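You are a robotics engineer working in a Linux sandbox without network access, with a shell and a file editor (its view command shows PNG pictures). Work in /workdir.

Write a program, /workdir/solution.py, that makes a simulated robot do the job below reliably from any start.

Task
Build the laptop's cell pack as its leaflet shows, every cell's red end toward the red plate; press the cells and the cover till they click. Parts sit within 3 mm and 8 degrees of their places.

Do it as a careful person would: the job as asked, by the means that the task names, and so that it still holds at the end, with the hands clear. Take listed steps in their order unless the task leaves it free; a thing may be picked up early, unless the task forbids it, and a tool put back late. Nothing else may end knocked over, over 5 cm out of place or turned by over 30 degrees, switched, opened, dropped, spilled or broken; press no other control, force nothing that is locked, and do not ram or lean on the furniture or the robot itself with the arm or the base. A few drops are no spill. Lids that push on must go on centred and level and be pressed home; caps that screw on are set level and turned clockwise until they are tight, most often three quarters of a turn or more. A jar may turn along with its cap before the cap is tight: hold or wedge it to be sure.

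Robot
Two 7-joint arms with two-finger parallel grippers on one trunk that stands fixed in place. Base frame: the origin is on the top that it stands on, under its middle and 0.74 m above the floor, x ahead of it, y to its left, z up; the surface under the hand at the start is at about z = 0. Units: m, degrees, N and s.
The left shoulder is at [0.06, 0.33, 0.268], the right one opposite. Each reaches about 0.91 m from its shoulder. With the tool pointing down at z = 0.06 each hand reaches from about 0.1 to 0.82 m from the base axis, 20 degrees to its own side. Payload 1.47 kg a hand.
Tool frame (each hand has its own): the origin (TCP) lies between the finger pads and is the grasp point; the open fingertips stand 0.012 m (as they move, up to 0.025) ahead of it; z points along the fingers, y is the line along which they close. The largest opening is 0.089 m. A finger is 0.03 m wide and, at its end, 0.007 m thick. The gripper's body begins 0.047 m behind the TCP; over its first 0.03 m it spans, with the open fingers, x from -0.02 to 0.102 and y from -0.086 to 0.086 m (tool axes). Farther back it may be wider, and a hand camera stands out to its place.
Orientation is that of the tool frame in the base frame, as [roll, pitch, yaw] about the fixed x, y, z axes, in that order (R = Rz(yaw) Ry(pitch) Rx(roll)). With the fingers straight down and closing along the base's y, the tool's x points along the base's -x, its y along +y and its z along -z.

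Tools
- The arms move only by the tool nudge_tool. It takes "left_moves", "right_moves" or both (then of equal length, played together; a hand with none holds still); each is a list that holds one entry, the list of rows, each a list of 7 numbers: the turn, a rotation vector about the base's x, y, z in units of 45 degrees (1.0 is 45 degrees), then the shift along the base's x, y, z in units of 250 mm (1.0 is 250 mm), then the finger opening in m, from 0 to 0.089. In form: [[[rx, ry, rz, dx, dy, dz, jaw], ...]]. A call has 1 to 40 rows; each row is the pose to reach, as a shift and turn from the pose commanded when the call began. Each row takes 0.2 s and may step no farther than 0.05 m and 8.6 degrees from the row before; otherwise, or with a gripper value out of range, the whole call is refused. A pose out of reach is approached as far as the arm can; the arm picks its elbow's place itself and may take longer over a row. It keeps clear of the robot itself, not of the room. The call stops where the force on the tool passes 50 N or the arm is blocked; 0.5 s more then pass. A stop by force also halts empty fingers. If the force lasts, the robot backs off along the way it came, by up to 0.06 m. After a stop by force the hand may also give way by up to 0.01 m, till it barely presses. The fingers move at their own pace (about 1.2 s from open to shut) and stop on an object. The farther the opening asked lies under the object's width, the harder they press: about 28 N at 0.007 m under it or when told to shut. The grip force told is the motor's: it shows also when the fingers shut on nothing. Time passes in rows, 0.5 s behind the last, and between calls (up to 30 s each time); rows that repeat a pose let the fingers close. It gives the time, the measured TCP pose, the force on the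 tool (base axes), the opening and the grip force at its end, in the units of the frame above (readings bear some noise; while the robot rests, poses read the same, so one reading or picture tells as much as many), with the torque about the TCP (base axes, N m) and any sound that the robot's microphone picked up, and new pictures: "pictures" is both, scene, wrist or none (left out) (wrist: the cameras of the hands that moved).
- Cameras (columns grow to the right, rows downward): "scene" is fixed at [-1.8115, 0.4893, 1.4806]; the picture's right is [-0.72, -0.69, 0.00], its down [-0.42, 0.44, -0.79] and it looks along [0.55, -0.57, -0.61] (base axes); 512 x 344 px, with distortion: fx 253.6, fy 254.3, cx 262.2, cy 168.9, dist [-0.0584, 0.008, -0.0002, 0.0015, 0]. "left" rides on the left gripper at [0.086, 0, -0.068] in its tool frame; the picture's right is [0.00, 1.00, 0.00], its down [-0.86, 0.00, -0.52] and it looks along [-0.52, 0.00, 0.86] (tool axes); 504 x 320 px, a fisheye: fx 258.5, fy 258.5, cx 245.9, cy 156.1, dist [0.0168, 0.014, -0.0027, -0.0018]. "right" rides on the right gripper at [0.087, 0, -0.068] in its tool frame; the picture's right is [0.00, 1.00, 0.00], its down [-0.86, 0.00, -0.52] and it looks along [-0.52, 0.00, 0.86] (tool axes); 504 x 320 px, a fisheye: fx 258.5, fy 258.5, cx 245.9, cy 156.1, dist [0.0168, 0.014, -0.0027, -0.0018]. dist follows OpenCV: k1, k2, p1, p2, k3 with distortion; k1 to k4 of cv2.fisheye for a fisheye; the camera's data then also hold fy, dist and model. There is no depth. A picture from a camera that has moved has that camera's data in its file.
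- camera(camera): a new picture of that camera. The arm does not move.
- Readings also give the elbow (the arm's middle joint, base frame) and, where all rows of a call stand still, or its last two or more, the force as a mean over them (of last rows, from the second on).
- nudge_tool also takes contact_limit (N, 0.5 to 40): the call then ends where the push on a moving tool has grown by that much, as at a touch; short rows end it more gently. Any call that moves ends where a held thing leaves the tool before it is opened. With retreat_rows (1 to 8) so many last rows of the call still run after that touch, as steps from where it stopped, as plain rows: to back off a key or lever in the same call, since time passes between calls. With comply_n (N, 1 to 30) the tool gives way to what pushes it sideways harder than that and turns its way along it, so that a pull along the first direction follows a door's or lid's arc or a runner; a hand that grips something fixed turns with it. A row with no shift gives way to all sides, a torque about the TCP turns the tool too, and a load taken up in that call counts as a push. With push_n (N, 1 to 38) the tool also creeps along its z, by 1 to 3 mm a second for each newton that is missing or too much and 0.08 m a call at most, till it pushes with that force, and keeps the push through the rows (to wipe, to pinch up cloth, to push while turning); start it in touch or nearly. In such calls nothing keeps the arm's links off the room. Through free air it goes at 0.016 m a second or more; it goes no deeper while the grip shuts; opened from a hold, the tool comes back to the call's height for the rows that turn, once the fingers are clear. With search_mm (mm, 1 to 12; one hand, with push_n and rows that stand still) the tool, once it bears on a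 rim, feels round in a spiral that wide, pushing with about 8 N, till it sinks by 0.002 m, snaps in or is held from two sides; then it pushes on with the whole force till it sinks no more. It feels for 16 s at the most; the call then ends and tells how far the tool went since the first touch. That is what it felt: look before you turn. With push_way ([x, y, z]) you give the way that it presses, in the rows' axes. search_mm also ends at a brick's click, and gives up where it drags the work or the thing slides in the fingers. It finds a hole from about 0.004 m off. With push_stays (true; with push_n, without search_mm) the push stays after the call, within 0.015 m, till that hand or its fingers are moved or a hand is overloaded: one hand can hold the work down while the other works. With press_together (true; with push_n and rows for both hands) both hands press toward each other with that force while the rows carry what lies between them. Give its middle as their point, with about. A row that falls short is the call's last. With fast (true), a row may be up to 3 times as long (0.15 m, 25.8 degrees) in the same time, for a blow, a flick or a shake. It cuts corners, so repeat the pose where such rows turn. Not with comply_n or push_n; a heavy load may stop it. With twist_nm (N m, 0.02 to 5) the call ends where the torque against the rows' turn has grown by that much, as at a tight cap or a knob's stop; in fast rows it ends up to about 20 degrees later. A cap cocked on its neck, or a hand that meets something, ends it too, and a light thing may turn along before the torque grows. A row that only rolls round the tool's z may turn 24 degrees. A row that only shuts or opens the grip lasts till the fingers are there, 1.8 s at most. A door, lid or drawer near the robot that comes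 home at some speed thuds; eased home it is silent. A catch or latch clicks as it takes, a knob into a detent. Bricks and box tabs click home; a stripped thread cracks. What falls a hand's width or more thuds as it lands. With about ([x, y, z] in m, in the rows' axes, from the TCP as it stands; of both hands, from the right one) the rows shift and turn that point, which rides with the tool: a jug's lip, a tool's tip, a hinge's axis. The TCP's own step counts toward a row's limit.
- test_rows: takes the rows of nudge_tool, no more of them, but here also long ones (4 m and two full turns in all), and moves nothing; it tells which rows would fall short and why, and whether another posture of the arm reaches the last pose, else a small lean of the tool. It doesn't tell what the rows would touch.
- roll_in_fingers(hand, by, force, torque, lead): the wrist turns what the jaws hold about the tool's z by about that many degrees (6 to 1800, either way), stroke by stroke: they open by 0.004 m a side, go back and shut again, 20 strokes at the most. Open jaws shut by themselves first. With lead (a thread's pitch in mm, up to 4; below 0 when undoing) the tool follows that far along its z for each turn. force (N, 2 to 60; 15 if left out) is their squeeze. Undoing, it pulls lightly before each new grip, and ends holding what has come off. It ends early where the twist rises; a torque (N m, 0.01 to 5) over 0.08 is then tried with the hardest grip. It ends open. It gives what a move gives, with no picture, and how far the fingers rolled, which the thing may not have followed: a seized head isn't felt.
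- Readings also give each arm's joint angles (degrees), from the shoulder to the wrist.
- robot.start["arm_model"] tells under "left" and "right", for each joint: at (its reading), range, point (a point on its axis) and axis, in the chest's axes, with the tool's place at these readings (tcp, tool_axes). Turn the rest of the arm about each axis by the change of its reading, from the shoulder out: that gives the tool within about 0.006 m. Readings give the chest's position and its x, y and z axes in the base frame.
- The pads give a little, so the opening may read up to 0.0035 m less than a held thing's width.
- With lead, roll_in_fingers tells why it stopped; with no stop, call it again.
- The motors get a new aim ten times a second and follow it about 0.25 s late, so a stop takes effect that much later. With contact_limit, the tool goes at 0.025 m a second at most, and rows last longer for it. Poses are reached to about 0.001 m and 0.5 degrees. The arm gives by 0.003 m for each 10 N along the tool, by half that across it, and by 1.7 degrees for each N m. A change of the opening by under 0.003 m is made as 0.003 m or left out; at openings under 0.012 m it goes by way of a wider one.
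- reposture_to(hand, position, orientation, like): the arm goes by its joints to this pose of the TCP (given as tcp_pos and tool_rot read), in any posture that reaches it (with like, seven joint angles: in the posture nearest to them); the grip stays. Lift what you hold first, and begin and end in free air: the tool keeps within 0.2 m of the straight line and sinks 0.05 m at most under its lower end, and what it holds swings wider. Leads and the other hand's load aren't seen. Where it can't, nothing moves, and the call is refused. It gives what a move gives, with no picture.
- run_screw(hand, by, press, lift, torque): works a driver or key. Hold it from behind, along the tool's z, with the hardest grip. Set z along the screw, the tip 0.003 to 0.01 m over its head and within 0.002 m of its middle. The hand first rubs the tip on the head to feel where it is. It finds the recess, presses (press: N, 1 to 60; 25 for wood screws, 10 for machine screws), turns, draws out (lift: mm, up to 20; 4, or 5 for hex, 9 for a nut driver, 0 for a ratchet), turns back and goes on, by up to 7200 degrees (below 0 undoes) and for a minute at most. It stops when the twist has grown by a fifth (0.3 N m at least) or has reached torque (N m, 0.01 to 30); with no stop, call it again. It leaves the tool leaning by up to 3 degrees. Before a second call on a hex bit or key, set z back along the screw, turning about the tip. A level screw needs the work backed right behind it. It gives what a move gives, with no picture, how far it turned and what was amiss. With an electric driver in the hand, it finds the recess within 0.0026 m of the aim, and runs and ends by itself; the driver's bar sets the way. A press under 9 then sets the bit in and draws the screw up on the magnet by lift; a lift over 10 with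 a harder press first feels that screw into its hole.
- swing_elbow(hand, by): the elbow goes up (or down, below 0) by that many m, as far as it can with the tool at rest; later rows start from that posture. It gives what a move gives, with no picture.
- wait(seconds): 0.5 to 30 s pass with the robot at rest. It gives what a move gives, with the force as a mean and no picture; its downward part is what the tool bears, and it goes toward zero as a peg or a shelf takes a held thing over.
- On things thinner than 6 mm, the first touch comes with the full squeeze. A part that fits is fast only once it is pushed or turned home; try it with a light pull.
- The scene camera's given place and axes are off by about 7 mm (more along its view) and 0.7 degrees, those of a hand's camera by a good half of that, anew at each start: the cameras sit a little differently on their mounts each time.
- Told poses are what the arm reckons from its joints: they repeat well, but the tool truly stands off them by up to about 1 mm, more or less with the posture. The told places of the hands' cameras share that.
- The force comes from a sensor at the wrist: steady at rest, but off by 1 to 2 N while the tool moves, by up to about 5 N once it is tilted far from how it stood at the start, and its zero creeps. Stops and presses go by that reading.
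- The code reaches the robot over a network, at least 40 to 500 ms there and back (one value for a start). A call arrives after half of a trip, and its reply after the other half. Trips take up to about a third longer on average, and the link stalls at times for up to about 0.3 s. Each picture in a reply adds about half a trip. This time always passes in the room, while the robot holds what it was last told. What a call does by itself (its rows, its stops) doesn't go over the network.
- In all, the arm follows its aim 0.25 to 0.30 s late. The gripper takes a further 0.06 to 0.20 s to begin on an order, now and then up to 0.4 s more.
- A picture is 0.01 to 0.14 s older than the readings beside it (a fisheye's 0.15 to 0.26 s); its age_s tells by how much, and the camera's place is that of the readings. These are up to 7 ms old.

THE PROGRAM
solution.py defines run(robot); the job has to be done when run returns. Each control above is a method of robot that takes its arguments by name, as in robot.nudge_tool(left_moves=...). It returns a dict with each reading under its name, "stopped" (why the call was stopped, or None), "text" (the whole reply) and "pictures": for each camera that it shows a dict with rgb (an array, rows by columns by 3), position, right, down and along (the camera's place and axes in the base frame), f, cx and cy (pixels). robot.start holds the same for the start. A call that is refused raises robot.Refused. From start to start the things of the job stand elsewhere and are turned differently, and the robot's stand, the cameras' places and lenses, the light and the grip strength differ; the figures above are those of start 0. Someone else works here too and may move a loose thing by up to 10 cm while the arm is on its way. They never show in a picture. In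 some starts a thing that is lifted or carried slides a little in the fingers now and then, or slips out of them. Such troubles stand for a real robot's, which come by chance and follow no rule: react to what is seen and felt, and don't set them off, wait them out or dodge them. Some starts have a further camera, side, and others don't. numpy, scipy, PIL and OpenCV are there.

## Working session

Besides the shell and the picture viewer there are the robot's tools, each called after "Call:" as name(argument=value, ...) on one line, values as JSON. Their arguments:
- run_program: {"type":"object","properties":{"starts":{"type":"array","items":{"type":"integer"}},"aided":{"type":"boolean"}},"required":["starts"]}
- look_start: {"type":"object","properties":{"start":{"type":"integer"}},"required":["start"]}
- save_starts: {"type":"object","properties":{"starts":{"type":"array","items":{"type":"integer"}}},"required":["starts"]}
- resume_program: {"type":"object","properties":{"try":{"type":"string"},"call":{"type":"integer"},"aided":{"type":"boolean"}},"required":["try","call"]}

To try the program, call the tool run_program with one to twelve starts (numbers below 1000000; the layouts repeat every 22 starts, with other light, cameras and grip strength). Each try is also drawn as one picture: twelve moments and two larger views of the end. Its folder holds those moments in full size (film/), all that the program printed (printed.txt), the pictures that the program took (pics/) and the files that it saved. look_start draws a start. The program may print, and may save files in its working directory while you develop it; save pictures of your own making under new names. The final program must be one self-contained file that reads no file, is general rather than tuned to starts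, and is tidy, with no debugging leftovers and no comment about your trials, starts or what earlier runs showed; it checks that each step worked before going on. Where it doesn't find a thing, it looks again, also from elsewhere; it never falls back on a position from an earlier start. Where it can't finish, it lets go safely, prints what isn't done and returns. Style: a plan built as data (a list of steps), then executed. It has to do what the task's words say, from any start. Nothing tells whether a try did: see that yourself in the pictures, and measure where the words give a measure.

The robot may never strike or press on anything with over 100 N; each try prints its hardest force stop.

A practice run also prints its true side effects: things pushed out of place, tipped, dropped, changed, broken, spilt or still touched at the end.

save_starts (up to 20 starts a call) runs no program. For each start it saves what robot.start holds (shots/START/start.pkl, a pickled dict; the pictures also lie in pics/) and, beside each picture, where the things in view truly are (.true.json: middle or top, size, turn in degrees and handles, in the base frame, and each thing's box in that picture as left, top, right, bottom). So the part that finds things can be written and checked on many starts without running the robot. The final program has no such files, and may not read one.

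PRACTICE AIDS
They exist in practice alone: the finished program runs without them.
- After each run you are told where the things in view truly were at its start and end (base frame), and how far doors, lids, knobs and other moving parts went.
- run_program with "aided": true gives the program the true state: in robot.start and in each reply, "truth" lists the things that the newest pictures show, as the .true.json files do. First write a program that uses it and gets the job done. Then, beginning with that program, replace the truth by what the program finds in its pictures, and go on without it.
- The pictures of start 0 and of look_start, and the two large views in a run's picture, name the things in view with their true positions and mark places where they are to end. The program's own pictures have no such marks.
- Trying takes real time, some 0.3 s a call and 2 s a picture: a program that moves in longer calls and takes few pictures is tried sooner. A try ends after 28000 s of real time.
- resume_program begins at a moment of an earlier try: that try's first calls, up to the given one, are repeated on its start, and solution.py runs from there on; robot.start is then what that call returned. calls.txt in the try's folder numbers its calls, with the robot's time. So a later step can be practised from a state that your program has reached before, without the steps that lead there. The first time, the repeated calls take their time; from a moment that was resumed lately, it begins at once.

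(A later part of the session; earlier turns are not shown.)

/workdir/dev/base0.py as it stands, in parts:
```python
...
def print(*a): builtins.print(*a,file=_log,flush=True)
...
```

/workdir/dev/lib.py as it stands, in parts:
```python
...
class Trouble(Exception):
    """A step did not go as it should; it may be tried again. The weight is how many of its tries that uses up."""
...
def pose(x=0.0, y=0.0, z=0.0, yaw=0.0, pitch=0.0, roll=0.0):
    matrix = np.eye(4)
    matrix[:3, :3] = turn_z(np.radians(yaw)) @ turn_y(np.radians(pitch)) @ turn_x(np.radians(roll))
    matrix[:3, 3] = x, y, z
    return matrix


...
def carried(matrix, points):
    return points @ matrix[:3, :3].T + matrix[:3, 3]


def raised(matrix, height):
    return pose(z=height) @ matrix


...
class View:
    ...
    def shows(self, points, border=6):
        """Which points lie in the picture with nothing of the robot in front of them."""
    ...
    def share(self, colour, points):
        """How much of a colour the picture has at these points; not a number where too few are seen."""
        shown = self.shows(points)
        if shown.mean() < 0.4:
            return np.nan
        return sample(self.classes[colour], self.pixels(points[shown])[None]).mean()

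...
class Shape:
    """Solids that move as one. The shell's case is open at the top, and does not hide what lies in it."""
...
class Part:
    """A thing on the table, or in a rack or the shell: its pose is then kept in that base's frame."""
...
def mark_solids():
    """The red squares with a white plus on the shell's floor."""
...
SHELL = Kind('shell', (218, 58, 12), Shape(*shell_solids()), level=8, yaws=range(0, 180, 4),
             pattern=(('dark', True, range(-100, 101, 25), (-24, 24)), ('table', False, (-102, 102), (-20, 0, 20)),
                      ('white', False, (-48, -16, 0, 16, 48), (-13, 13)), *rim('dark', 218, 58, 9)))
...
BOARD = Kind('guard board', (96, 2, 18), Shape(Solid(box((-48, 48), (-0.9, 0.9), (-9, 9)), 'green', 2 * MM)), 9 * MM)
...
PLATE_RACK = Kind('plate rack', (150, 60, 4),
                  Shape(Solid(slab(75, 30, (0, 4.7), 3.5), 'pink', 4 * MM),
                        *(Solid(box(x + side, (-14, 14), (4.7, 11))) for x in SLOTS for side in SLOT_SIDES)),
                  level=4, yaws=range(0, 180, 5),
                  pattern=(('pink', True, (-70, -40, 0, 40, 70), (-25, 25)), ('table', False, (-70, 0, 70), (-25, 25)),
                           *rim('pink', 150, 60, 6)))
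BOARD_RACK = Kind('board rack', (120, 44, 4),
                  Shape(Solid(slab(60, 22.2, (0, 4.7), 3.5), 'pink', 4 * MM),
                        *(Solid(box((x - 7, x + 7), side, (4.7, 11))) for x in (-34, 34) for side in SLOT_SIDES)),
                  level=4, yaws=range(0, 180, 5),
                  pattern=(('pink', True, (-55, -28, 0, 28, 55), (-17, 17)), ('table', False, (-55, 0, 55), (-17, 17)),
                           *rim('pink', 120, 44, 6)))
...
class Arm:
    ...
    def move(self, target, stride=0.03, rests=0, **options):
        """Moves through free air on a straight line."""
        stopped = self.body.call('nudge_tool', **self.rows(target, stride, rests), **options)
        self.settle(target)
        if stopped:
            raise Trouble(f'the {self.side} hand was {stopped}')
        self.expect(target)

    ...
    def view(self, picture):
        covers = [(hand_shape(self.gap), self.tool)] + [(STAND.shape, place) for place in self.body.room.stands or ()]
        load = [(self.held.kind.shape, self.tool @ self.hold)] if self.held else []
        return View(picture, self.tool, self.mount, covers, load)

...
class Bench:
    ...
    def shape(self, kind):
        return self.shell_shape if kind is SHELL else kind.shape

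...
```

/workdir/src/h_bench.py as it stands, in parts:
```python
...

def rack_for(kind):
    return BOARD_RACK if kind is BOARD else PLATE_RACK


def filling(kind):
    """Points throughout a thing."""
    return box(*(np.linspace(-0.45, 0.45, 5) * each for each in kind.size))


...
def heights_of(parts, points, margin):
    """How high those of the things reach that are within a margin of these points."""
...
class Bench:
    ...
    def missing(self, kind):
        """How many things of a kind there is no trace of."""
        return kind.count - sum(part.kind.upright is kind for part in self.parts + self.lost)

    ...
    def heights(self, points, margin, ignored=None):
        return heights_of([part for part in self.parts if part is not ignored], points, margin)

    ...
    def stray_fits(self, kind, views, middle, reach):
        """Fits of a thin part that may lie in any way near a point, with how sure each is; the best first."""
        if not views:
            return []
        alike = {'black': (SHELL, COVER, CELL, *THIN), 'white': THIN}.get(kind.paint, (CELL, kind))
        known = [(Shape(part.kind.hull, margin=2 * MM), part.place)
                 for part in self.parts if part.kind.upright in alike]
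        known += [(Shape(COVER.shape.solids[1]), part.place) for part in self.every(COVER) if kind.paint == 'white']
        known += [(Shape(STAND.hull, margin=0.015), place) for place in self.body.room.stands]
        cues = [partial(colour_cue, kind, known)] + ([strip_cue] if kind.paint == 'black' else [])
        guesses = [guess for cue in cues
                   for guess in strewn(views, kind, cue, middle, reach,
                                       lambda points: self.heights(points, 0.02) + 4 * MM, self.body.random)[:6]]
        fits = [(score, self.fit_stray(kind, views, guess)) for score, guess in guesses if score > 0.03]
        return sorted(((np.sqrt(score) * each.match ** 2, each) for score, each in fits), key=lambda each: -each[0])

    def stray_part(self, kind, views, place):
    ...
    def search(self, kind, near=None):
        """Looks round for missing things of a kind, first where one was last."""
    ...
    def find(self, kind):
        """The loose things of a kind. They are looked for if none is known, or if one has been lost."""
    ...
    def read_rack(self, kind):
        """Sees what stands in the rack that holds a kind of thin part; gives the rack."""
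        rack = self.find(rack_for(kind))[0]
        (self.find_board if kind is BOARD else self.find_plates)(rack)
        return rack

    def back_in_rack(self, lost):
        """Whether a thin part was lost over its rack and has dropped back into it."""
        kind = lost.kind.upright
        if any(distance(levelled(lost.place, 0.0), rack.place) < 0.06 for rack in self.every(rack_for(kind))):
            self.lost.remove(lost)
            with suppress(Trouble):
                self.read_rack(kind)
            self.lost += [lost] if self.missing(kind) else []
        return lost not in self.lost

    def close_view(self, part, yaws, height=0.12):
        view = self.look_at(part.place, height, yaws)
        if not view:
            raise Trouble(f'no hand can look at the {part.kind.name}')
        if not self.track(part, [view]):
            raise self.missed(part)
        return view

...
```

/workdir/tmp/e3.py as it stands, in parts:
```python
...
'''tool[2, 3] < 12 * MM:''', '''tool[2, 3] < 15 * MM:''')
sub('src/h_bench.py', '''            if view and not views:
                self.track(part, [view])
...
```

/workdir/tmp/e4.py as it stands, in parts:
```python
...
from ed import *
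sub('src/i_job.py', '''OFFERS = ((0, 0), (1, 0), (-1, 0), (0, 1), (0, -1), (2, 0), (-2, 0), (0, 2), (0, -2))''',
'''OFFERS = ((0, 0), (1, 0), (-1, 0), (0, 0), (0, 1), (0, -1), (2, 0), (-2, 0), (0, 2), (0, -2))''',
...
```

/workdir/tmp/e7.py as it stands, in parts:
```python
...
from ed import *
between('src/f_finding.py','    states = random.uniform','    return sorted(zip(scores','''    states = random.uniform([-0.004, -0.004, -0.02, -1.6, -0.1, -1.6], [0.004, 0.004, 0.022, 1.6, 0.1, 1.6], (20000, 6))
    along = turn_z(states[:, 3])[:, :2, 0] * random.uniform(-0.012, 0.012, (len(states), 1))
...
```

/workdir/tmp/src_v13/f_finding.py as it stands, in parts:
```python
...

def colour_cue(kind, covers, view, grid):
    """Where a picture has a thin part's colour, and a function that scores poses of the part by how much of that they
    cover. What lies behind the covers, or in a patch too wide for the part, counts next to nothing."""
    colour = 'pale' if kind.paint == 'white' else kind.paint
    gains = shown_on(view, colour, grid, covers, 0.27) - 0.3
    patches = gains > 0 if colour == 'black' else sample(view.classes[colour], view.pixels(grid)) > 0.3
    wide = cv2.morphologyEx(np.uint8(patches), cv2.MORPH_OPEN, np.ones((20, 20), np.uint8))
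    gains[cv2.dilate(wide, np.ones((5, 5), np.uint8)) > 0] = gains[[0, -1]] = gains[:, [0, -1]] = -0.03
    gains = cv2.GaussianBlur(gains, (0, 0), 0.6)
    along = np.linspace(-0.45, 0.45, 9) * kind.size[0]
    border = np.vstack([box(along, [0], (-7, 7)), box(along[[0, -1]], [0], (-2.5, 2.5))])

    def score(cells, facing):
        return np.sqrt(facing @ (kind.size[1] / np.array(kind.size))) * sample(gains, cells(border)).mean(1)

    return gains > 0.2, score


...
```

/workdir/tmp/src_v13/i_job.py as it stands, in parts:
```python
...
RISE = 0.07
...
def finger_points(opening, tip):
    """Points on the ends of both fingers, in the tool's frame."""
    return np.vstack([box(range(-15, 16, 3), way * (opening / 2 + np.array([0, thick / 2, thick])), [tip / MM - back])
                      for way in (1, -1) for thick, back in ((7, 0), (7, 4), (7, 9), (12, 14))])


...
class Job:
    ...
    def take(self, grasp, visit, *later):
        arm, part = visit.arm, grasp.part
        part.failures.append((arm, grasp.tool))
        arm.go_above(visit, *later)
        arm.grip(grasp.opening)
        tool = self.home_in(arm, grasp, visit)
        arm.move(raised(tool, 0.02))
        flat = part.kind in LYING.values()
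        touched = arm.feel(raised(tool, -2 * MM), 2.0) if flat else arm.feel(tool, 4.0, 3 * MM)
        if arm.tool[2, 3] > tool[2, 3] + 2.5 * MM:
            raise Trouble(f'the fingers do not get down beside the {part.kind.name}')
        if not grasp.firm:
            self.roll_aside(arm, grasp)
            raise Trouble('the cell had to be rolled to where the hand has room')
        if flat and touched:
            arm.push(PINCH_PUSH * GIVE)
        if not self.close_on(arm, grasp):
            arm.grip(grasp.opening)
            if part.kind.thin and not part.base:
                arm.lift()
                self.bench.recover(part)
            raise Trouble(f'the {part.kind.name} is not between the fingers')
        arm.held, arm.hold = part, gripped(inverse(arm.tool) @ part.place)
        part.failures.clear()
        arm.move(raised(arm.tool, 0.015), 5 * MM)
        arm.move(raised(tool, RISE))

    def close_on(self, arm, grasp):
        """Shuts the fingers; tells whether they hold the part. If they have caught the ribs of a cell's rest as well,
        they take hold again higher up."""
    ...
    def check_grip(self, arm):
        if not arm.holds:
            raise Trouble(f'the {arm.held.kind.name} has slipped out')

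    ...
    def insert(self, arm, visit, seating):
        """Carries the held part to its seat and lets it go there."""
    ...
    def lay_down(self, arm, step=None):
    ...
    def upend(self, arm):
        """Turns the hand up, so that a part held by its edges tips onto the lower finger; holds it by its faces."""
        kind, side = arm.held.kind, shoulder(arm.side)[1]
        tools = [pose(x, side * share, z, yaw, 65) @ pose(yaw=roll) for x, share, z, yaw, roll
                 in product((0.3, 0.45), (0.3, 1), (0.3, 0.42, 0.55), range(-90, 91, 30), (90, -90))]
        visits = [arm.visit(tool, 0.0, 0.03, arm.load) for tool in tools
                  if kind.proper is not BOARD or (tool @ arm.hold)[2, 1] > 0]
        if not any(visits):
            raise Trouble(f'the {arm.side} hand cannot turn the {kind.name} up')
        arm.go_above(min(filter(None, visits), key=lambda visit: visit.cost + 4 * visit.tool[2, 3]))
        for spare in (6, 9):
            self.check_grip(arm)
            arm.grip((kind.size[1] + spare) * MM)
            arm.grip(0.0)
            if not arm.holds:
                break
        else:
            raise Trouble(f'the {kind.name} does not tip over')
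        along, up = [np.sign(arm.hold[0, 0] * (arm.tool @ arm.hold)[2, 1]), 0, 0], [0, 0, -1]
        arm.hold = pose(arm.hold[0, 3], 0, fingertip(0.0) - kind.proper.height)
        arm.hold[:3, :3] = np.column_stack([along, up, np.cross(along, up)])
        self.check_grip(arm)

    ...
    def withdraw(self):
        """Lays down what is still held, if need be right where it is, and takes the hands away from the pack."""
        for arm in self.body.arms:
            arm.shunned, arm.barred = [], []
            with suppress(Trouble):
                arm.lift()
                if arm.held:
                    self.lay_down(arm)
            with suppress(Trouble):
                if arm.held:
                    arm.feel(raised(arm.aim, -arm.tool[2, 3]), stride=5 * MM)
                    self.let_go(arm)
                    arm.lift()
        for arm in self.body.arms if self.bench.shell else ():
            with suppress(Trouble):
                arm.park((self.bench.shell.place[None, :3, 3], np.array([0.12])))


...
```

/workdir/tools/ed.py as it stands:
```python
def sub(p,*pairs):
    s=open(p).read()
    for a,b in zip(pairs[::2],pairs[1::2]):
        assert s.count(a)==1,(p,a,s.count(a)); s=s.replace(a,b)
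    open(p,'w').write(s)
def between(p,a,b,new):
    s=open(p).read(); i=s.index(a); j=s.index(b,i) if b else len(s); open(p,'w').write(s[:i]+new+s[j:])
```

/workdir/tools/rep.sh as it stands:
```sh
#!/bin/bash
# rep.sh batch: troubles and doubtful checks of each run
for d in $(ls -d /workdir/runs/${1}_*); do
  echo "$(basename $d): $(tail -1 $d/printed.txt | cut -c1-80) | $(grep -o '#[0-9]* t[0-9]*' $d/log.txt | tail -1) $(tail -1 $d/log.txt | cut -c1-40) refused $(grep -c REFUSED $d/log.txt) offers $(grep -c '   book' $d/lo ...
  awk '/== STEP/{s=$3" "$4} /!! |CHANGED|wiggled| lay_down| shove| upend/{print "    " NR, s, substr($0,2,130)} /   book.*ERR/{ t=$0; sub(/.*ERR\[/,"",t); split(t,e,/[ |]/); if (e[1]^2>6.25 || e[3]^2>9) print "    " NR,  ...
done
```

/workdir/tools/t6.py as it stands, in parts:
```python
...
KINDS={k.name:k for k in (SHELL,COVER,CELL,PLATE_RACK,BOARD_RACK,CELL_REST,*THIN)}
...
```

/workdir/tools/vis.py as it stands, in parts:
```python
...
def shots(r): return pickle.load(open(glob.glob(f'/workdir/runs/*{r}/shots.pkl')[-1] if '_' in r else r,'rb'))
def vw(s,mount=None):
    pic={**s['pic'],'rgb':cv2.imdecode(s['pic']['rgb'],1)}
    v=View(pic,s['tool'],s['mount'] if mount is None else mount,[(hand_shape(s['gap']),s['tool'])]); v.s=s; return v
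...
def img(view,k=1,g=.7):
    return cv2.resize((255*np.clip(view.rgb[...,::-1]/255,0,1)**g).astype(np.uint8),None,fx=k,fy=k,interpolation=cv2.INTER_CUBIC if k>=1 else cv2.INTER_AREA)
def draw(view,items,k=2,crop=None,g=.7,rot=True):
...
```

```bash
cd /workdir; python3 - <<'E'
import sys; sys.path.insert(0,'tools')
from ed import *
sub('src/i_job.py','for way in (1, -1) for thick, back in ((7, 0), (7, 4), (7, 9), (12, 14))])','for way in (1, -1) for thick, back in ((7, 0), (7, 4), (12.5, 7.3), (12.5, 14))])',
'''        arm.move(raised(tool, RISE))

''','''        arm.move(raised(tool, RISE))
        self.check_grip(arm)

''',
'''        else:
            raise Trouble(f'the {kind.name} does not tip over')''','''        else:
            self.lay_down(arm)
            raise Trouble(f'the {kind.name} does not tip over')''')
sub('src/f_finding.py','''def colour_cue(kind, covers, view, grid):''','''def colour_of(kind):
    return 'pale' if kind.paint == 'white' else kind.paint


def colour_cue(kind, covers, view, grid):''',"""    colour = 'pale' if kind.paint == 'white' else kind.paint
    gains""","""    colour = colour_of(kind)
    gains""")
sub('src/h_bench.py','''        return sorted(((np.sqrt(score) * each.match ** 2, each) for score, each in fits), key=lambda each: -each[0])
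''','''        fits = [(np.sqrt(score) * each.match ** 2, each) for score, each in fits if not self.scenery(kind, each.place)]
        return sorted(fits, key=lambda each: -each[0])

    def scenery(self, kind, place):
        """Whether what looks like a thin part at this place is something else, which was there from the start."""
        body = carried(place, filling(kind))
        shares = [view.share(colour_of(kind), body) for view in self.overview if view.shows(body).all()]
        return not self.heights(body, 0.02).any() and np.median(shares or [0]) > 0.4
''')
between('src/h_bench.py','    def back_in_rack(','    def close_view(','''    def back_in_rack(self, lost):
        """Whether a thin part that is lost has dropped back into its rack."""
        self.lost.remove(lost)
        with suppress(Trouble):
            self.read_rack(lost.kind.upright)
        self.lost += [lost] if self.missing(lost.kind.upright) else []
        return lost not in self.lost

''')
sub('src/h_bench.py','''def rack_for(kind):
    return BOARD_RACK if kind is BOARD else PLATE_RACK


''','','''        rack = self.find(rack_for(kind))[0]
        (self.find_board if kind is BOARD else self.find_plates)(rack)
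''','''        rack_kind, read = (BOARD_RACK, self.find_board) if kind is BOARD else (PLATE_RACK, self.find_plates)
        rack = self.find(rack_kind)[0]
        read(rack)
''')
E
tools/build.sh; cat > tools/t7.py <<'E'
# scenery shares of every stray that was accepted
from t6 import *
import re
for b in sys.argv[1].split(','):
  for d in sorted(glob.glob(f'/workdir/runs/{b}*')):
    try: S=shots(d.split('/')[-1])
    except Exception: continue
    L=[l for l in open(d+'/log.txt') if l.startswith('!! stray')]
    if not L: continue
    mounts={s['hand']:s['mount'] for s in S}
    n=next(i for i,s in enumerate(S) if s['tag']=='cal')
    ov=[vw(s,mounts[s['hand']]) for s in S[:n]]
    out=[]
    for l in L:
        m=re.match(r'!! stray (\w+ \w+) (\w+) \((\S+) (\S+) (\S+)\|(\S+)\)',l); kind=KINDS[m[1]]
        place=pose(*(float(m[k])/1e3 for k in (3,4,5)),float(m[6]),roll=90*(m[2]=='lying'))
        body=carried(place,filling(kind)); sh=[v.share(colour_of(kind),body) for v in ov if v.shows(body).all()]
        e=re.search(r'ERR\[(.*?)\]',l); e=np.linalg.norm([float(x) for x in e[1].split()]) if e else 99
        c=[c for s in S for c in s.get('stray',[])][0]
        near=heights_of([Part(KINDS[n],p) for n,p in c['parts']],body,0.02).any()
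        out.append('%s%s%s%.2f/%d'%('' if e<15 else 'F',m[1][:2],'n' if near else ' ',np.median(sh or [0]),len(sh)))
    print(d[-14:],', '.join(out[:14]))
E
cd tools; python3 t7.py 063,05,060,061,062 | cut -c1-220
```

```text
ns/063_start12 ren0.72/7, bln0.05/7, whn0.44/7
ns/063_start16 ren0.72/8, ren0.00/6, ren0.00/6, ren0.00/6, ren0.00/6, ren0.00/6, ren0.00/6, ren0.00/6, re 0.00/6, re 0.00/7, bln0.04/8, Fwh 0.99/3, Fwh 0.97/3, Fwh 0.91/2
uns/063_start3 ren0.77/8, bln0.06/8, Fwh 0.92/4, Fwh 0.91/4, Fwh 0.90/4, Fwh 0.97/4, Fwh 1.00/2, Fwh 0.90/4, Fwh 0.92/4, Fwh 0.91/4, Fwh 0.80/3, Fwh 0.99/2, Fwh 0.91/4, Fwh 1.00/3
ns/050_start47 bln0.14/8, gun0.13/4, gu 0.00/8, gu 0.00/7, gu 0.00/7, gu 0.00/7, gu 0.00/7, gu 0.00/7, gu 0.00/8, gu 0.00/7, gu 0.00/7, gu 0.00/8, gu 0.00/8, gu 0.00/7
ns/050_start49 whn0.00/7, whn0.00/7, whn0.00/7, whn0.00/7, wh 0.00/6
ns/050_start50 bln0.03/6, bl 0.00/6, gun0.00/9
ns/051_start49 whn0.40/6, whn0.02/6, whn0.36/6, whn0.37/6, whn0.57/6, whn0.57/6, whn0.45/6, wh 0.00/6, wh 0.00/5
ns/052_start63 whn0.00/8, whn0.00/8, wh 0.00/5, wh 0.00/5
ns/052_start64 ren0.00/6, re 0.00/8
ns/052_start66 whn0.11/10, wh 0.00/6
ns/052_start67 whn0.48/5
ns/053_start63 bln0.06/8
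ns/053_start66 whn0.44/9
ns/053_start70 gun0.02/7
ns/054_start71 gun0.00/5, gu 0.00/4, gu 0.00/3
ns/054_start72 gun0.00/8, gun0.00/8
ns/055_start72 bln0.11/5, bl 0.00/6, bl 0.00/7
ns/055_start73 wh 0.00/7, wh 0.00/7
s/057_start101 whn0.41/5, whn0.00/6
s/057_start104 ren0.11/5, re 0.00/6, ren0.00/6, whn0.46/7
s/059_start101 gun0.00/6, gun0.00/6, gun0.00/6, gu 0.00/5
s/059_start104 bln0.03/6, bl 0.00/6
ns/060_start12 whn0.46/5
ns/060_start71 bln0.11/6, bl 0.00/5, bl 0.00/5
ns/062_start12 whn0.51/7
```

```bash
cd /workdir; sed -i 's/np.median(shares or \[0\]) > 0.4/np.median(shares or [0]) > 0.5/' src/h_bench.py; tools/build.sh dev dev/back.py
```

```text
(no output)
```

Call:
run_program(starts=[12,3,16], aided=true)

```text
start 12: the program ran to its end; ended at 869 s after 460 calls; force stops 0; side effects: none; picture: runs/068_start12/film.png
truly, at the start (base frame, m): lower battery shell middle [0.267, -0.083, 0.006], turned -89.0 degrees; black contact plate middle [0.352, 0.167, 0.014], turned -88.0 degrees; white contact plate middle [0.35, 0.247, 0.014], turned -88.0 degrees; white contact plate middle [0.354, 0.127, 0.014], turned -88.0 degrees; red contact plate middle [0.351, 0.207, 0.014], turned -88.0 degrees; green guard board middle [0.347, -0.296, 0.014], turned -72.0 degrees; green lithium cell middle [0.096, 0.19, 0.009], turned 86.0 degrees; green lithium cell middle [0.186, -0.022, 0.009], turned 96.0 degrees; green lithium cell middle [0.135, -0.14, 0.009], turned 17.0 degrees; green lithium cell middle [0.451, -0.256, 0.009], turned 83.0 degrees; green lithium cell middle [0.349, -0.399, 0.009], turned 15.0 degrees; green lithium cell middle [0.192, -0.27, 0.013], turned 172.0 degrees; battery cover middle [0.352, -0.065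, 0.01], turned -88.0 degrees; battery leaflet middle [0.508, 0.041, 0.133], turned -89.0 degrees; pink plate rack middle [0.352, 0.187, 0.006], turned -88.0 degrees; pink board rack middle [0.347, -0.296, 0.006], turned -72.0 degrees
truly, at the end (base frame, m): lower battery shell middle [0.266, -0.082, 0.006], turned -89.0 degrees; black contact plate middle [0.266, 0.021, 0.011], turned -88.0 degrees; white contact plate middle [0.263, -0.048, 0.011], turned 92.0 degrees; white contact plate middle [0.266, -0.117, 0.011], turned 92.0 degrees; red contact plate middle [0.266, -0.186, 0.011], turned -88.0 degrees; green guard board middle [0.29, -0.081, 0.012], turned -88.0 degrees; green lithium cell middle [0.096, 0.19, 0.009], turned 86.0 degrees; green lithium cell middle [0.186, -0.022, 0.009], turned 96.0 degrees; green lithium cell middle [0.135, -0.14, 0.009], turned 17.0 degrees; green lithium cell middle [0.451, -0.256, 0.009], turned 83.0 degrees; green lithium cell middle [0.349, -0.399, 0.009], turned 15.0 degrees; green lithium cell middle [0.192, -0.27, 0.013], turned 172.0 degrees; battery cover middle [0.352, -0.065, 0.01], turned -88.0 degrees; pink board rack middle [0.347, -0.296, 0.006], turned -71.0 degrees; pink plate rack middle [0.348, 0.194, 0.006], turned -89.0 degrees; battery leaflet middle [0.508, 0.041, 0.133], turned -89.0 degrees
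red plate: the red plate has slipped out
red plate: the red plate does not lie in its seat
black plate: the black plate has slipped out
black plate: the black plate does not lie in its seat
black plate: the left hand was stopped in row 4 (left hand): the held thing left the tool; the commanded pose is now the measured one
first white plate: the white plate has slipped out
first white plate: the white plate does not lie in its seat
first white plate: the left hand was stopped in row 2 (left hand): the held thing left the tool; the commanded pose is now the measured one
first white plate: the left hand was stopped in row 3 (left hand): the held thing left the tool; the commanded pose is now the measured one
first white plate: the white plate is not between the fingers
guard board: the guard board has slipped out
guard board: the guard board does not lie in its seat
Stopping: KeyError('enough')
Not done: cell 1, cell 2, cell 3, cell 4, cell 5, cell 6, cover

start 3: the program ran to its end; ended at 1187 s after 504 calls; force stops 0; side effects: none; picture: runs/068_start3/film.png
truly, at the start (base frame, m): lower battery shell middle [0.164, 0.032, 0.006], turned -114.0 degrees; black contact plate middle [0.373, 0.241, 0.014], turned -71.0 degrees; white contact plate middle [0.348, 0.317, 0.014], turned -71.0 degrees; white contact plate middle [0.386, 0.203, 0.014], turned -71.0 degrees; red contact plate middle [0.361, 0.279, 0.014], turned -71.0 degrees; green guard board middle [0.427, -0.135, 0.014], turned -90.0 degrees; green lithium cell middle [0.232, 0.372, 0.009], turned -26.0 degrees; green lithium cell middle [0.493, 0.265, 0.009], turned 88.0 degrees; green lithium cell middle [0.436, 0.004, 0.009], turned -153.0 degrees; green lithium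 cell middle [0.154, -0.186, 0.009], turned 16.0 degrees; green lithium cell middle [0.421, -0.312, 0.009], turned -95.0 degrees; green lithium cell middle [0.35, -0.202, 0.009], turned -20.0 degrees; battery cover middle [0.311, 0.039, 0.01], turned -88.0 degrees; battery leaflet middle [0.612, -0.089, 0.133], turned -94.0 degrees; pink plate rack middle [0.367, 0.26, 0.006], turned -71.0 degrees; pink board rack middle [0.427, -0.135, 0.006], turned -90.0 degrees
truly, at the end (base frame, m): lower battery shell middle [0.105, 0.02, 0.006], turned -114.0 degrees; black contact plate middle [0.144, 0.115, 0.011], turned -113.0 degrees; white contact plate middle [0.116, 0.052, 0.011], turned 65.0 degrees; white contact plate middle [0.089, -0.011, 0.011], turned -114.0 degrees; red contact plate middle [0.061, -0.074, 0.011], turned -114.0 degrees; green guard board middle [0.126, 0.01, 0.012], turned -114.0 degrees; green lithium cell middle [0.232, 0.372, 0.009], turned -26.0 degrees; green lithium cell middle [0.493, 0.265, 0.009], turned 88.0 degrees; green lithium cell middle [0.436, 0.004, 0.009], turned -153.0 degrees; green lithium cell middle [0.154, -0.186, 0.009], turned 16.0 degrees; green lithium cell middle [0.421, -0.312, 0.009], turned -95.0 degrees; green lithium cell middle [0.35, -0.202, 0.009], turned -20.0 degrees; battery cover middle [0.311, 0.039, 0.01], turned -88.0 degrees; letter y keycap middle [0.326, -0.352, 0.006], turned 80.0 degrees; pink cell rest middle [0.258, -0.19, 0.004], turned -90.0 degrees; pink board rack middle [0.426, -0.135, 0.006], turned -89.0 degrees
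red plate: the red plate has slipped out
red plate: the red plate does not lie in its seat
red plate: the shell or the red plate has moved
black plate: the black plate has slipped out
black plate: the black plate does not lie in its seat
first white plate: the white plate has slipped out
first white plate: the white plate does not lie in its seat
first white plate: the shell is not where it was
first white plate: the shell is not where it was
first white plate: the shell is not where it was
first white plate: the shell is not where it was
first white plate: the shell is not where it was
first white plate: the shell is not where it was
guard board: the guard board has slipped out
guard board: the guard board does not lie in its seat
Stopping: KeyError('enough')
Not done: cell 1, cell 2, cell 3, cell 4, cell 5, cell 6, cover

start 16: the program ran to its end; ended at 867 s after 405 calls; force stops 0; side effects: none; picture: runs/068_start16/film.png
truly, at the start (base frame, m): lower battery shell middle [0.162, 0.014, 0.006], turned -48.0 degrees; black contact plate middle [0.355, 0.218, 0.014], turned -87.0 degrees; white contact plate middle [0.351, 0.298, 0.014], turned -87.0 degrees; white contact plate middle [0.356, 0.178, 0.014], turned -87.0 degrees; red contact plate middle [0.353, 0.258, 0.014], turned -87.0 degrees; green guard board middle [0.321, -0.214, 0.014], turned -86.0 degrees; green lithium cell middle [0.35, 0.391, 0.009], turned 102.0 degrees; green lithium cell middle [0.433, 0.249, 0.009], turned 92.0 degrees; green lithium cell middle [0.453, 0.143, 0.009], turned 88.0 degrees; green lithium cell middle [0.446, 0.044, 0.009], turned 98.0 degrees; green lithium cell middle [0.506, -0.208, 0.009], turned -177.0 degrees; green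 lithium cell middle [0.158, -0.222, 0.014], turned 140.0 degrees; battery cover middle [0.369, 0.005, 0.01], turned -89.0 degrees; battery leaflet middle [0.625, 0.135, 0.133], turned -94.0 degrees; pink plate rack middle [0.354, 0.238, 0.006], turned -87.0 degrees; pink cell rest middle [0.258, 0.25, 0.004], turned -90.0 degrees
truly, at the end (base frame, m): lower battery shell middle [0.105, 0.035, 0.006], turned -48.0 degrees; black contact plate middle [0.035, 0.112, 0.011], turned -48.0 degrees; white contact plate middle [0.08, 0.059, 0.011], turned 132.0 degrees; white contact plate middle [0.126, 0.008, 0.011], turned 131.0 degrees; red contact plate middle [0.172, -0.044, 0.011], turned -48.0 degrees; green guard board middle [0.122, 0.051, 0.012], turned -48.0 degrees; green lithium cell middle [0.35, 0.391, 0.009], turned 102.0 degrees; green lithium cell middle [0.433, 0.249, 0.009], turned 92.0 degrees; green lithium cell middle [0.453, 0.143, 0.009], turned 88.0 degrees; green lithium cell middle [0.446, 0.044, 0.009], turned 98.0 degrees; green lithium cell middle [0.506, -0.208, 0.009], turned -177.0 degrees; green lithium cell middle [0.158, -0.222, 0.014], turned 140.0 degrees; battery cover middle [0.369, 0.005, 0.01], turned -89.0 degrees; pink plate rack middle [0.354, 0.237, 0.006], turned -88.0 degrees; pink board rack middle [0.32, -0.214, 0.006], turned -86.0 degrees; letter y keycap middle [0.326, -0.352, 0.006], turned 80.0 degrees
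red plate: the red plate has slipped out
red plate: the shell is not where it was
red plate: the red plate does not lie in its seat
black plate: the black plate has slipped out
black plate: the black plate does not lie in its seat
first white plate: the white plate has slipped out
first white plate: the white plate does not lie in its seat
guard board: the guard board has slipped out
guard board: the guard board does not lie in its seat
Stopping: KeyError('enough')
Not done: cell 1, cell 2, cell 3, cell 4, cell 5, cell 6, cover
```

```bash
cd /workdir; tools/rep.sh 068 30
```

```text
068_start12: Not done: cell 1, cell 2, cell 3, cell 4, cell 5, cell 6, cover | #460 t869 cpu 112 refused 0 offers 4
    96 red plate ! forced drop red plate
    105 red plate ! line_up : the red plate has slipped out
    133 red plate ! press_home : the red plate does not lie in its seat
    140 red plate ! back red plate True
    191 black plate ! forced drop black plate
    199 black plate ! line_up : the black plate has slipped out
    232 black plate ! press_home : the black plate does not lie in its seat
    239 black plate ! back black plate True
    259 black plate ! STOP 164 stopped in row 4 (left hand): the held thing left the tool; the commanded pose is now the measured one
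    260 black plate ! move : the left hand was stopped in row 4 (left hand): the held thing left the tool; the commanded pose is now the me
    310 first white ! forced drop white plate
    318 first white ! line_up : the white plate has slipped out
    346 first white ! press_home : the white plate does not lie in its seat
    353 first white ! back white plate True
    368 first white ! STOP 236 stopped in row 2 (left hand): the held thing left the tool; the commanded pose is now the measured one
    369 first white ! move : the left hand was stopped in row 2 (left hand): the held thing left the tool; the commanded pose is now the me
    388 first white ! stray white plate lying (349.9 139.3 11.8|-127.5) t16 raw z11.4 ERR[-0.09  0.35  0.83] tilt97
    403 first white ! forced drop white plate
    405 first white ! STOP 260 stopped in row 3 (left hand): the held thing left the tool; the commanded pose is now the measured one
    406 first white ! move : the left hand was stopped in row 3 (left hand): the held thing left the tool; the commanded pose is now the me
    417 first white ! back white plate False
    432 first white ! stray white plate lying (326.3 93.2 4.6|42.5) t8 raw z5.3 ERR[0.29 0.18 0.6 ] tilt84
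    463 first white ! stray white plate lying (328.5 90.4 1.4|42.6) t0 raw z2.2 ERR[-0.5   0.39 -0.6 ] tilt90
    464 first white ! take : the white plate is not between the fingers
    483 first white upend
    489 first white lay_down
    515 first white ! stray white plate standing (128.7 -66.0 8.8|92.7) t0 raw z8.9 
    602 guard board ! forced drop guard board
    611 guard board ! line_up : the guard board has slipped out
    634 guard board ! press_home : the guard board does not lie in its seat
068_start16: Not done: cell 1, cell 2, cell 3, cell 4, cell 5, cell 6, cover | #405 t867 cpu 115 refused 0 offers 5
    98 red plate ! forced drop red plate
    106 red plate ! line_up : the red plate has slipped out
    122 red plate ! press_home : the shell is not where it was
    148 red plate ! press_home : the red plate does not lie in its seat
    157 red plate ! back red plate True
    210 black plate ! forced drop black plate
    219 black plate ! line_up : the black plate has slipped out
    245 black plate ! press_home : the black plate does not lie in its seat
    247 black plate ! travel : the right arm finds no free way
    248 black plate ! travel : the right arm finds no free way
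    249 black plate ! travel : the right arm finds no free way
    250 black plate ! travel : the right arm finds no free way
    251 black plate ! park : the right arm cannot make way
    252 black plate ! travel : the right arm finds no free way
    253 black plate ! travel : the right arm finds no free way
    254 black plate ! travel : the right arm finds no free way
    255 black plate ! travel : the right arm finds no free way
    256 black plate ! park : the right arm cannot make way
    257 black plate ! travel : the right arm finds no free way
    258 black plate ! travel : the right arm finds no free way
    259 black plate ! travel : the right arm finds no free way
    260 black plate ! travel : the right arm finds no free way
    261 black plate ! park : the right arm cannot make way
    262 black plate ! find_plates : no hand can look at the plate rack
    263 black plate ! back black plate False
    264 black plate ! travel : the right arm finds no free way
    265 black plate ! travel : the right arm finds no free way
    329 black plate ! stray black plate standing (354.5 217.7 13.5|1.8) t0 raw z13.3 ERR[ 0.48 -0.34 -0.5 ] tilt0
    385 first white ! forced drop white plate
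    394 first white ! line_up : the white plate has slipped out
068_start3: Not done: cell 1, cell 2, cell 3, cell 4, cell 5, cell 6, cover | #504 t1187 cpu 160 refused 0 offers 8
    91 red plate ! forced drop red plate
    99 red plate ! line_up : the red plate has slipped out
    124 red plate ! press_home : the red plate does not lie in its seat
    130 red plate ! back red plate True
    149 red plate ! line_up : the shell or the red plate has moved
    152 red plate lay_down
    174 red plate ! stray red plate standing (361.0 279.1 13.5|17.1) t0 raw z13.6 ERR[-0.95  0.14 -0.5 ] tilt0
    229 black plate ! forced drop black plate
    238 black plate ! line_up : the black plate has slipped out
    281 black plate ! press_home : the black plate does not lie in its seat
    292 black plate ! back black plate True
    349 first white ! forced drop white plate
    354 first white ! leeway 0.005
    358 first white ! line_up : the white plate has slipped out
    385 first white ! press_home : the white plate does not lie in its seat
    391 first white ! back white plate True
    409 first white ! leeway 0.005
    426 first white ! line_up : the shell is not where it was
    443 first white ! line_up : the shell is not where it was
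    461 first white ! line_up : the shell is not where it was
    479 first white ! line_up : the shell is not where it was
    497 first white ! line_up : the shell is not where it was
    515 first white ! line_up : the shell is not where it was
    518 first white lay_down
    555 first white ! stray white plate standing (385.2 201.7 13.5|18.3) t0 raw z13.8 ERR[-1.82 -0.34 -0.5 ] tilt0
    570 first white ! leeway 0.01
    648 guard board ! forced drop guard board
    656 guard board ! line_up : the guard board has slipped out
    680 guard board ! press_home : the guard board does not lie in its seat
    686 guard board ! back guard board True
```

```bash
cd /workdir; grep 'empty racks' runs/068_*/log.txt; sed -n 222,275p runs/068_start16/log.txt | cut -c1-170 | grep -v 'no free'; echo; sed -n 403,445p runs/068_start3/log.txt | cut -c1-180
```

```text
runs/068_start12/log.txt:!! empty racks read as ['black plate'] 
runs/068_start16/log.txt:!! empty racks read as ['black plate'] 
runs/068_start3/log.txt:!! empty racks read as ['black plate'] 
 recover
== STEP black plate cpu 45
 press_home
   over right (-103.5 -2.0 44.6|90.0) lean 0
  #141 t306 nud r d[ -0.01  -0.01 -33.99] r0.0 n4 PIC44 -> [ 34.7 111.9  74.2] g13.0 F[-0.6 -0.5 -0.1]  
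   track shell True (106.3 34.9 0.0|-48.5) p-0.0 ERR[0.3 0.2 0.0|-0.5] tilt0 0.86
  #142 t307 nud r d[ 1.01 -1.06 -5.  ] r0.1 n1 -> [ 36.3 110.8  69.6] g13.0 F[-0.6 -0.6 -0.4]  
  #143 t308 nud r d[0. 0. 0.] r0.0 n1 -> [ 36.3 110.8  69.5] g0.0 F[-0.5 -0.3 -0.1]  
  #144 t312 nud r d[  0.   0. -29.] r0.0 n15 lim3 -> [ 35.8 111.2  39.9] g0.0 F[-0.7 -0.5 -0.5]  
  #145 t314 nud r d[-0.4   0.18  9.3 ] r0.3 n2 -> [ 36.1 110.5  49.3] g0.0 F[-0.9 -0.3 -0.4]  
  #146 t315 nud r d[ 0.   0.  50.7] r0.0 n2 -> [ 36.  111.4 101. ] g0.0 F[-0.6 -0.3 -0.4]  
 recover
  #147 t317 rep r J[ -2  34  94 131 -40  59 136] off 3 -> [ 83.1  95.9 140.5] g0.0 F[-0.8 -0.1 -0.5]  
  #148 t319 nud r d[0. 0. 0.] r0.0 n1 -> [ 83.3  96.  140.3] g88.9 F[-1.  -0.3 -0.8]  
  #149 t320 nud r d[0. 0. 0.] r0.0 n1 PIC45 -> [ 83.3  96.  140.3] g88.9 F[-0.7 -0.3 -0.8]  
  #150 t324 rep r J[ -3  33  90 136 -49  68 -17] off 2 -> [148.5  33.9  97.2] g88.9 F[-0.7 -1.  -1. ]  
  #151 t326 rep r J[ 10  36  90 128 -42  61 -67] off 1 -> [ 35.4 112.  140.3] g88.9 F[-0.1 -0.7 -0.7]  
  #152 t327 nud r d[0. 0. 0.] r0.0 n1 PIC46 -> [ 35.6 111.7 140.2] g88.9 F[-0.3 -0.8 -0.6]  
  #153 t329 rep r J[ 11  31  79 125 -40  60 -40] off 2 -> [114.5 119.3 118.7] g88.9 F[-0.8 -0.8 -0.7]  
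  #154 t330 rep r J[ 12  28  82 127 -47  51 -41] off 1 -> [ 84.4 151.2 136. ] g88.9 F[-0.6 -0.7 -0.4]  
  #155 t332 rep r J[ 25  36  80 119 -41  61  -5] off 2 -> [  2.1 149.5 140.3] g88.9 F[-0.6 -0.7 -0.5]  
  #156 t333 nud r d[0. 0. 0.] r0.0 n1 PIC47 -> [  2.3 149.4 140.2] g88.9 F[-0.6 -0.8 -0.4]  
   strays [45, 46, 47] 0.03 m0.39 (77.6 89.2 1.8|-50.9) t90 | 0.03 m0.30 (73.5 71.9 12.7|40.5) t0 | 0.03 m0.34 (116.8 21.4 8.3|40.4) t28 
!! TROUBLE in press_home : the black plate does not lie in its seat
== STEP black plate cpu 51
!! TROUBLE in park : the right arm cannot make way
!! TROUBLE in park : the right arm cannot make way
!! TROUBLE in park : the right arm cannot make way
!! TROUBLE in find_plates : no hand can look at the plate rack
!! back black plate False
  #157 t347 rep r J[ 19  43  83 125 -42  58  11] off 2 -> [ -2.8 124.1 112.4] g88.9 F[-0.5 -0.2 -0.3]  
  #158 t349 rep r J[ 14  46  81 125 -52  72  54] off 3 -> [97.2 81.7 80.4] g88.9 F[-0.6 -0.8 -0.8]  
  #159 t350 rep r J[ 11  50  94 126 -54  70  92] off 4 -> [ 35.7 111.5 139.8] g88.9 F[-0.2 -0.7 -0.5]  
  #160 t351 nud r d[0. 0. 0.] r0.0 n1 PIC48 -> [ 35.7 111.5 139.8] g88.9 F[-0.5 -0.7 -0.6]  
  #161 t355 rep r J[  5  46  83 126 -52  74 -11] off 3 -> [154.3  62.7  82.3] g88.9 F[-0.5 -0.7 -0.7]  
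  #162 t358 rep r J[   7   33   86  127  -44   66 -133] off 0 -> [114.8  91.6 124.4] g88.9 F[-0.5 -0.9 -0.6]  
  #163 t360 rep r J[  10   39   91  128  -45   62 -154] off 0 -> [ 35.1 111.7 140.4] g88.9 F[-0.5 -0.5 -0.8]  
  #164 t361 nud r d[0. 0. 0.] r0.0 n1 PIC49 -> [ 35.1 111.6 140.4] g88.9 F[-0.5 -0.4 -0.7]  
  #165 t363 rep r J[  0  30  86 132 -56  54 -87] off 1 -> [165.3 110.1 114.9] g88.9 F[-0.6 -1.2 -0.6]  
  #166 t365 rep r J[ 10  38  91 128 -44  62 -64] off 1 -> [ 34.9 111.3 140. ] g88.9 F[-0.2 -0.6 -0.3]  

   track white plate True (386.6 202.8 13.8|-160.8) p-0.0 ERR[0.1 -0.9 -0.2|-178.8] tilt0 0.78
  #266 t635 nud r d[ -0.08   0.19 -12.01] r0.3 n1 -> [377.2 200.   62.1] g17.9 F[-0.2 -0.3  0.1]  
  #267 t638 nud r d[  0.   0. -20.] r0.0 n7 lim4 -> [377.  198.8  41.3] g17.9 F[-0.1 -0.2 -0.1]  
  #268 t640 nud r d[0. 0. 0.] r0.0 n1 -> [377.  199.3  41.5] g3.2 F[-0.3 -0.1  0.1]  
  #269 t641 nud r d[-0.   -0.14 14.86] r0.2 n3 -> [376.8 199.5  56.3] g2.9 F[-0.2 -0.3  0.1]  
  #270 t643 nud r d[ 0.    0.14 55.14] r0.2 n2 -> [376.1 198.8 111.3] g2.9 F[-0.4 -0.3 -0.2]  
!! leeway 0.005
 insert
  #271 t646 rep r J[ 56   3  11 132   9  40 -27] off 2 -> [219.3 102.3 130.3] g2.9 F[-0.3 -0.6  0.2]  
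  #272 t648 rep r J[  52  -21   21  158   40   46 -113] off 1 -> [ 99.6 -15.3 110.5] g2.9 F[-0.4 -0.3  0.8]  
  #273 t650 nud r d[0. 0. 0.] r0.0 n1 PIC72 -> [ 99.7 -15.  110.5] g2.9 F[-0.5 -0.4  0.7]  
   track shell True (105.8 20.1 0.0|-113.6) p-0.0 ERR[-0.9 -0.7 0.0|0.4] tilt0 0.53 0.33 0.53 0.27 0.53
  #274 t653 nud r d[  0.32   0.21 -35.  ] r0.9 n4 PIC73 -> [ 99.5 -15.3  75.3] g2.9 F[-0.4 -0.3  0.4]  
   track shell False (105.8 20.1 0.0|-113.6) p-0.0 ERR[-0.9 -0.7 0.0|0.4] tilt0 0.38 0.25 0.38
 recover
 search
  #275 t657 rep r J[ 52 -15  26 129   7  65   8] off 0 -> [125.8  66.  240. ] g2.9 F[-0.6 -0.5  0. ]  
  #276 t658 nud r d[0. 0. 0.] r0.0 n1 PIC74 -> [125.9  65.7 240. ] g2.9 F[-0.3 -0.3  0.1]  
   register shell [] 
  #277 t661 rep r J[ 37 -32 -16 127  -8  85   7] off 2 -> [ 369.3 -248.9  339.6] g2.9 F[-0.3 -0.3  0.1]  
  #278 t664 rep l J[ 41 -50   6 138   5  92 -14] off 1 -> [199.4 151.2 340.1] g88.8 F[ 0.  -0.1  0.1]  
  #279 t666 nud l d[0. 0. 0.] r0.0 n1 PIC75 -> [199.6 150.  340.3] g88.8 F[0.2 0.2 0. ]  
   register shell ['(104.7 20.3 0.0|-114.6)'] 
!! TROUBLE in line_up : the shell is not where it was
  #280 t668 nud r d[0. 0. 0.] r0.0 n1 -> [ 369.6 -246.7  339.8] g2.9 F[-0.5 -0.6  0.1]  
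== STEP first white plate cpu 75
 insert
  #281 t671 rep r J[ 36 -28  12 142  20  68 -55] off 0 -> [240.4 -51.  236.4] g2.9 F[-0.5  0.1  0.2]  
  #282 t673 rep r J[  34  -24   39  158   48   51 -118] off 1 -> [ 97.7 -15.  109.8] g2.9 F[-0.2 -0.4  0.2]  
  #283 t674 nud r d[0. 0. 0.] r0.0 n1 PIC76 -> [ 98.  -14.7 110.2] g2.9 F[-0.3 -0.4  0.2]  
   track shell True (105.8 20.4 0.0|-113.7) p-0.0 ERR[-1.2 -0.7 0.0|0.3] tilt0 0.53 0.33 0.53 0.32 0.53
  #284 t677 nud r d[  1.6   -0.07 -35.  ] r0.9 n4 PIC77 -> [ 99.1 -15.2  75. ] g2.9 F[-0.6 -0.1  0.4]  
   track shell False (105.8 20.4 0.0|-113.7) p-0.0 ERR[-1.2 -0.7 0.0|0.3] tilt0 0.37 0.25 0.37
 recover
 search
  #285 t680 rep r J[  22  -24   12  143   20   63 -121] off 0 -> [314.3 -98.  214.4] g2.9 F[-0.2 -0.2  0.1]  
  #286 t683 rep r J[   9  -33  -18  127   -9   85 -122] off 1 -> [ 369.6 -411.7  340.1] g2.9 F[-0.5 -0.4  0.2]  
  #287 t685 rep l J[ 46 -28  25 139  13  67  40] off 1 -> [151.   -0.2 239.8] g88.8 F[-0.1 -0.1  0.1]  
  #288 t686 nud l d[0. 0. 0.] r0.0 n1 PIC78 -> [151.3  -0.1 240.2] g88.8 F[0. 0. 0.]  
   register shell ['(105.4 19.6 0.0|-114.6)'] 
!! TROUBLE in line_up : the shell is not where it was
  #289 t689 nud r d[0. 0. 0.] r0.0 n1 -> [ 369.8 -412.6  340.2] g2.9 F[-0.6 -0.5  0.1]  
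== STEP first white plate cpu 77
```

```bash
cd /workdir/tools; python3 - <<'E'
from vis import *
S=shots('068_start3')
ims=[]
for i in (72,73):
    v=vw(S[i]); ims.append(draw(v,[(Shape(*SHELL.shape.solids,*mark_solids()),pose(.1058,.0201,0,-113.6),())],k=1.5,rot=False))
for r in ('068_start3','068_start12','068_start16'):
    ims.append(img(vw(shots(r)[-1]),1))
a=np.hstack(ims[:2]); b=np.hstack(ims[2:]); cv2.imwrite('../tmp/m.png',np.vstack([a,b]))
E
```

```text
(no output)
```

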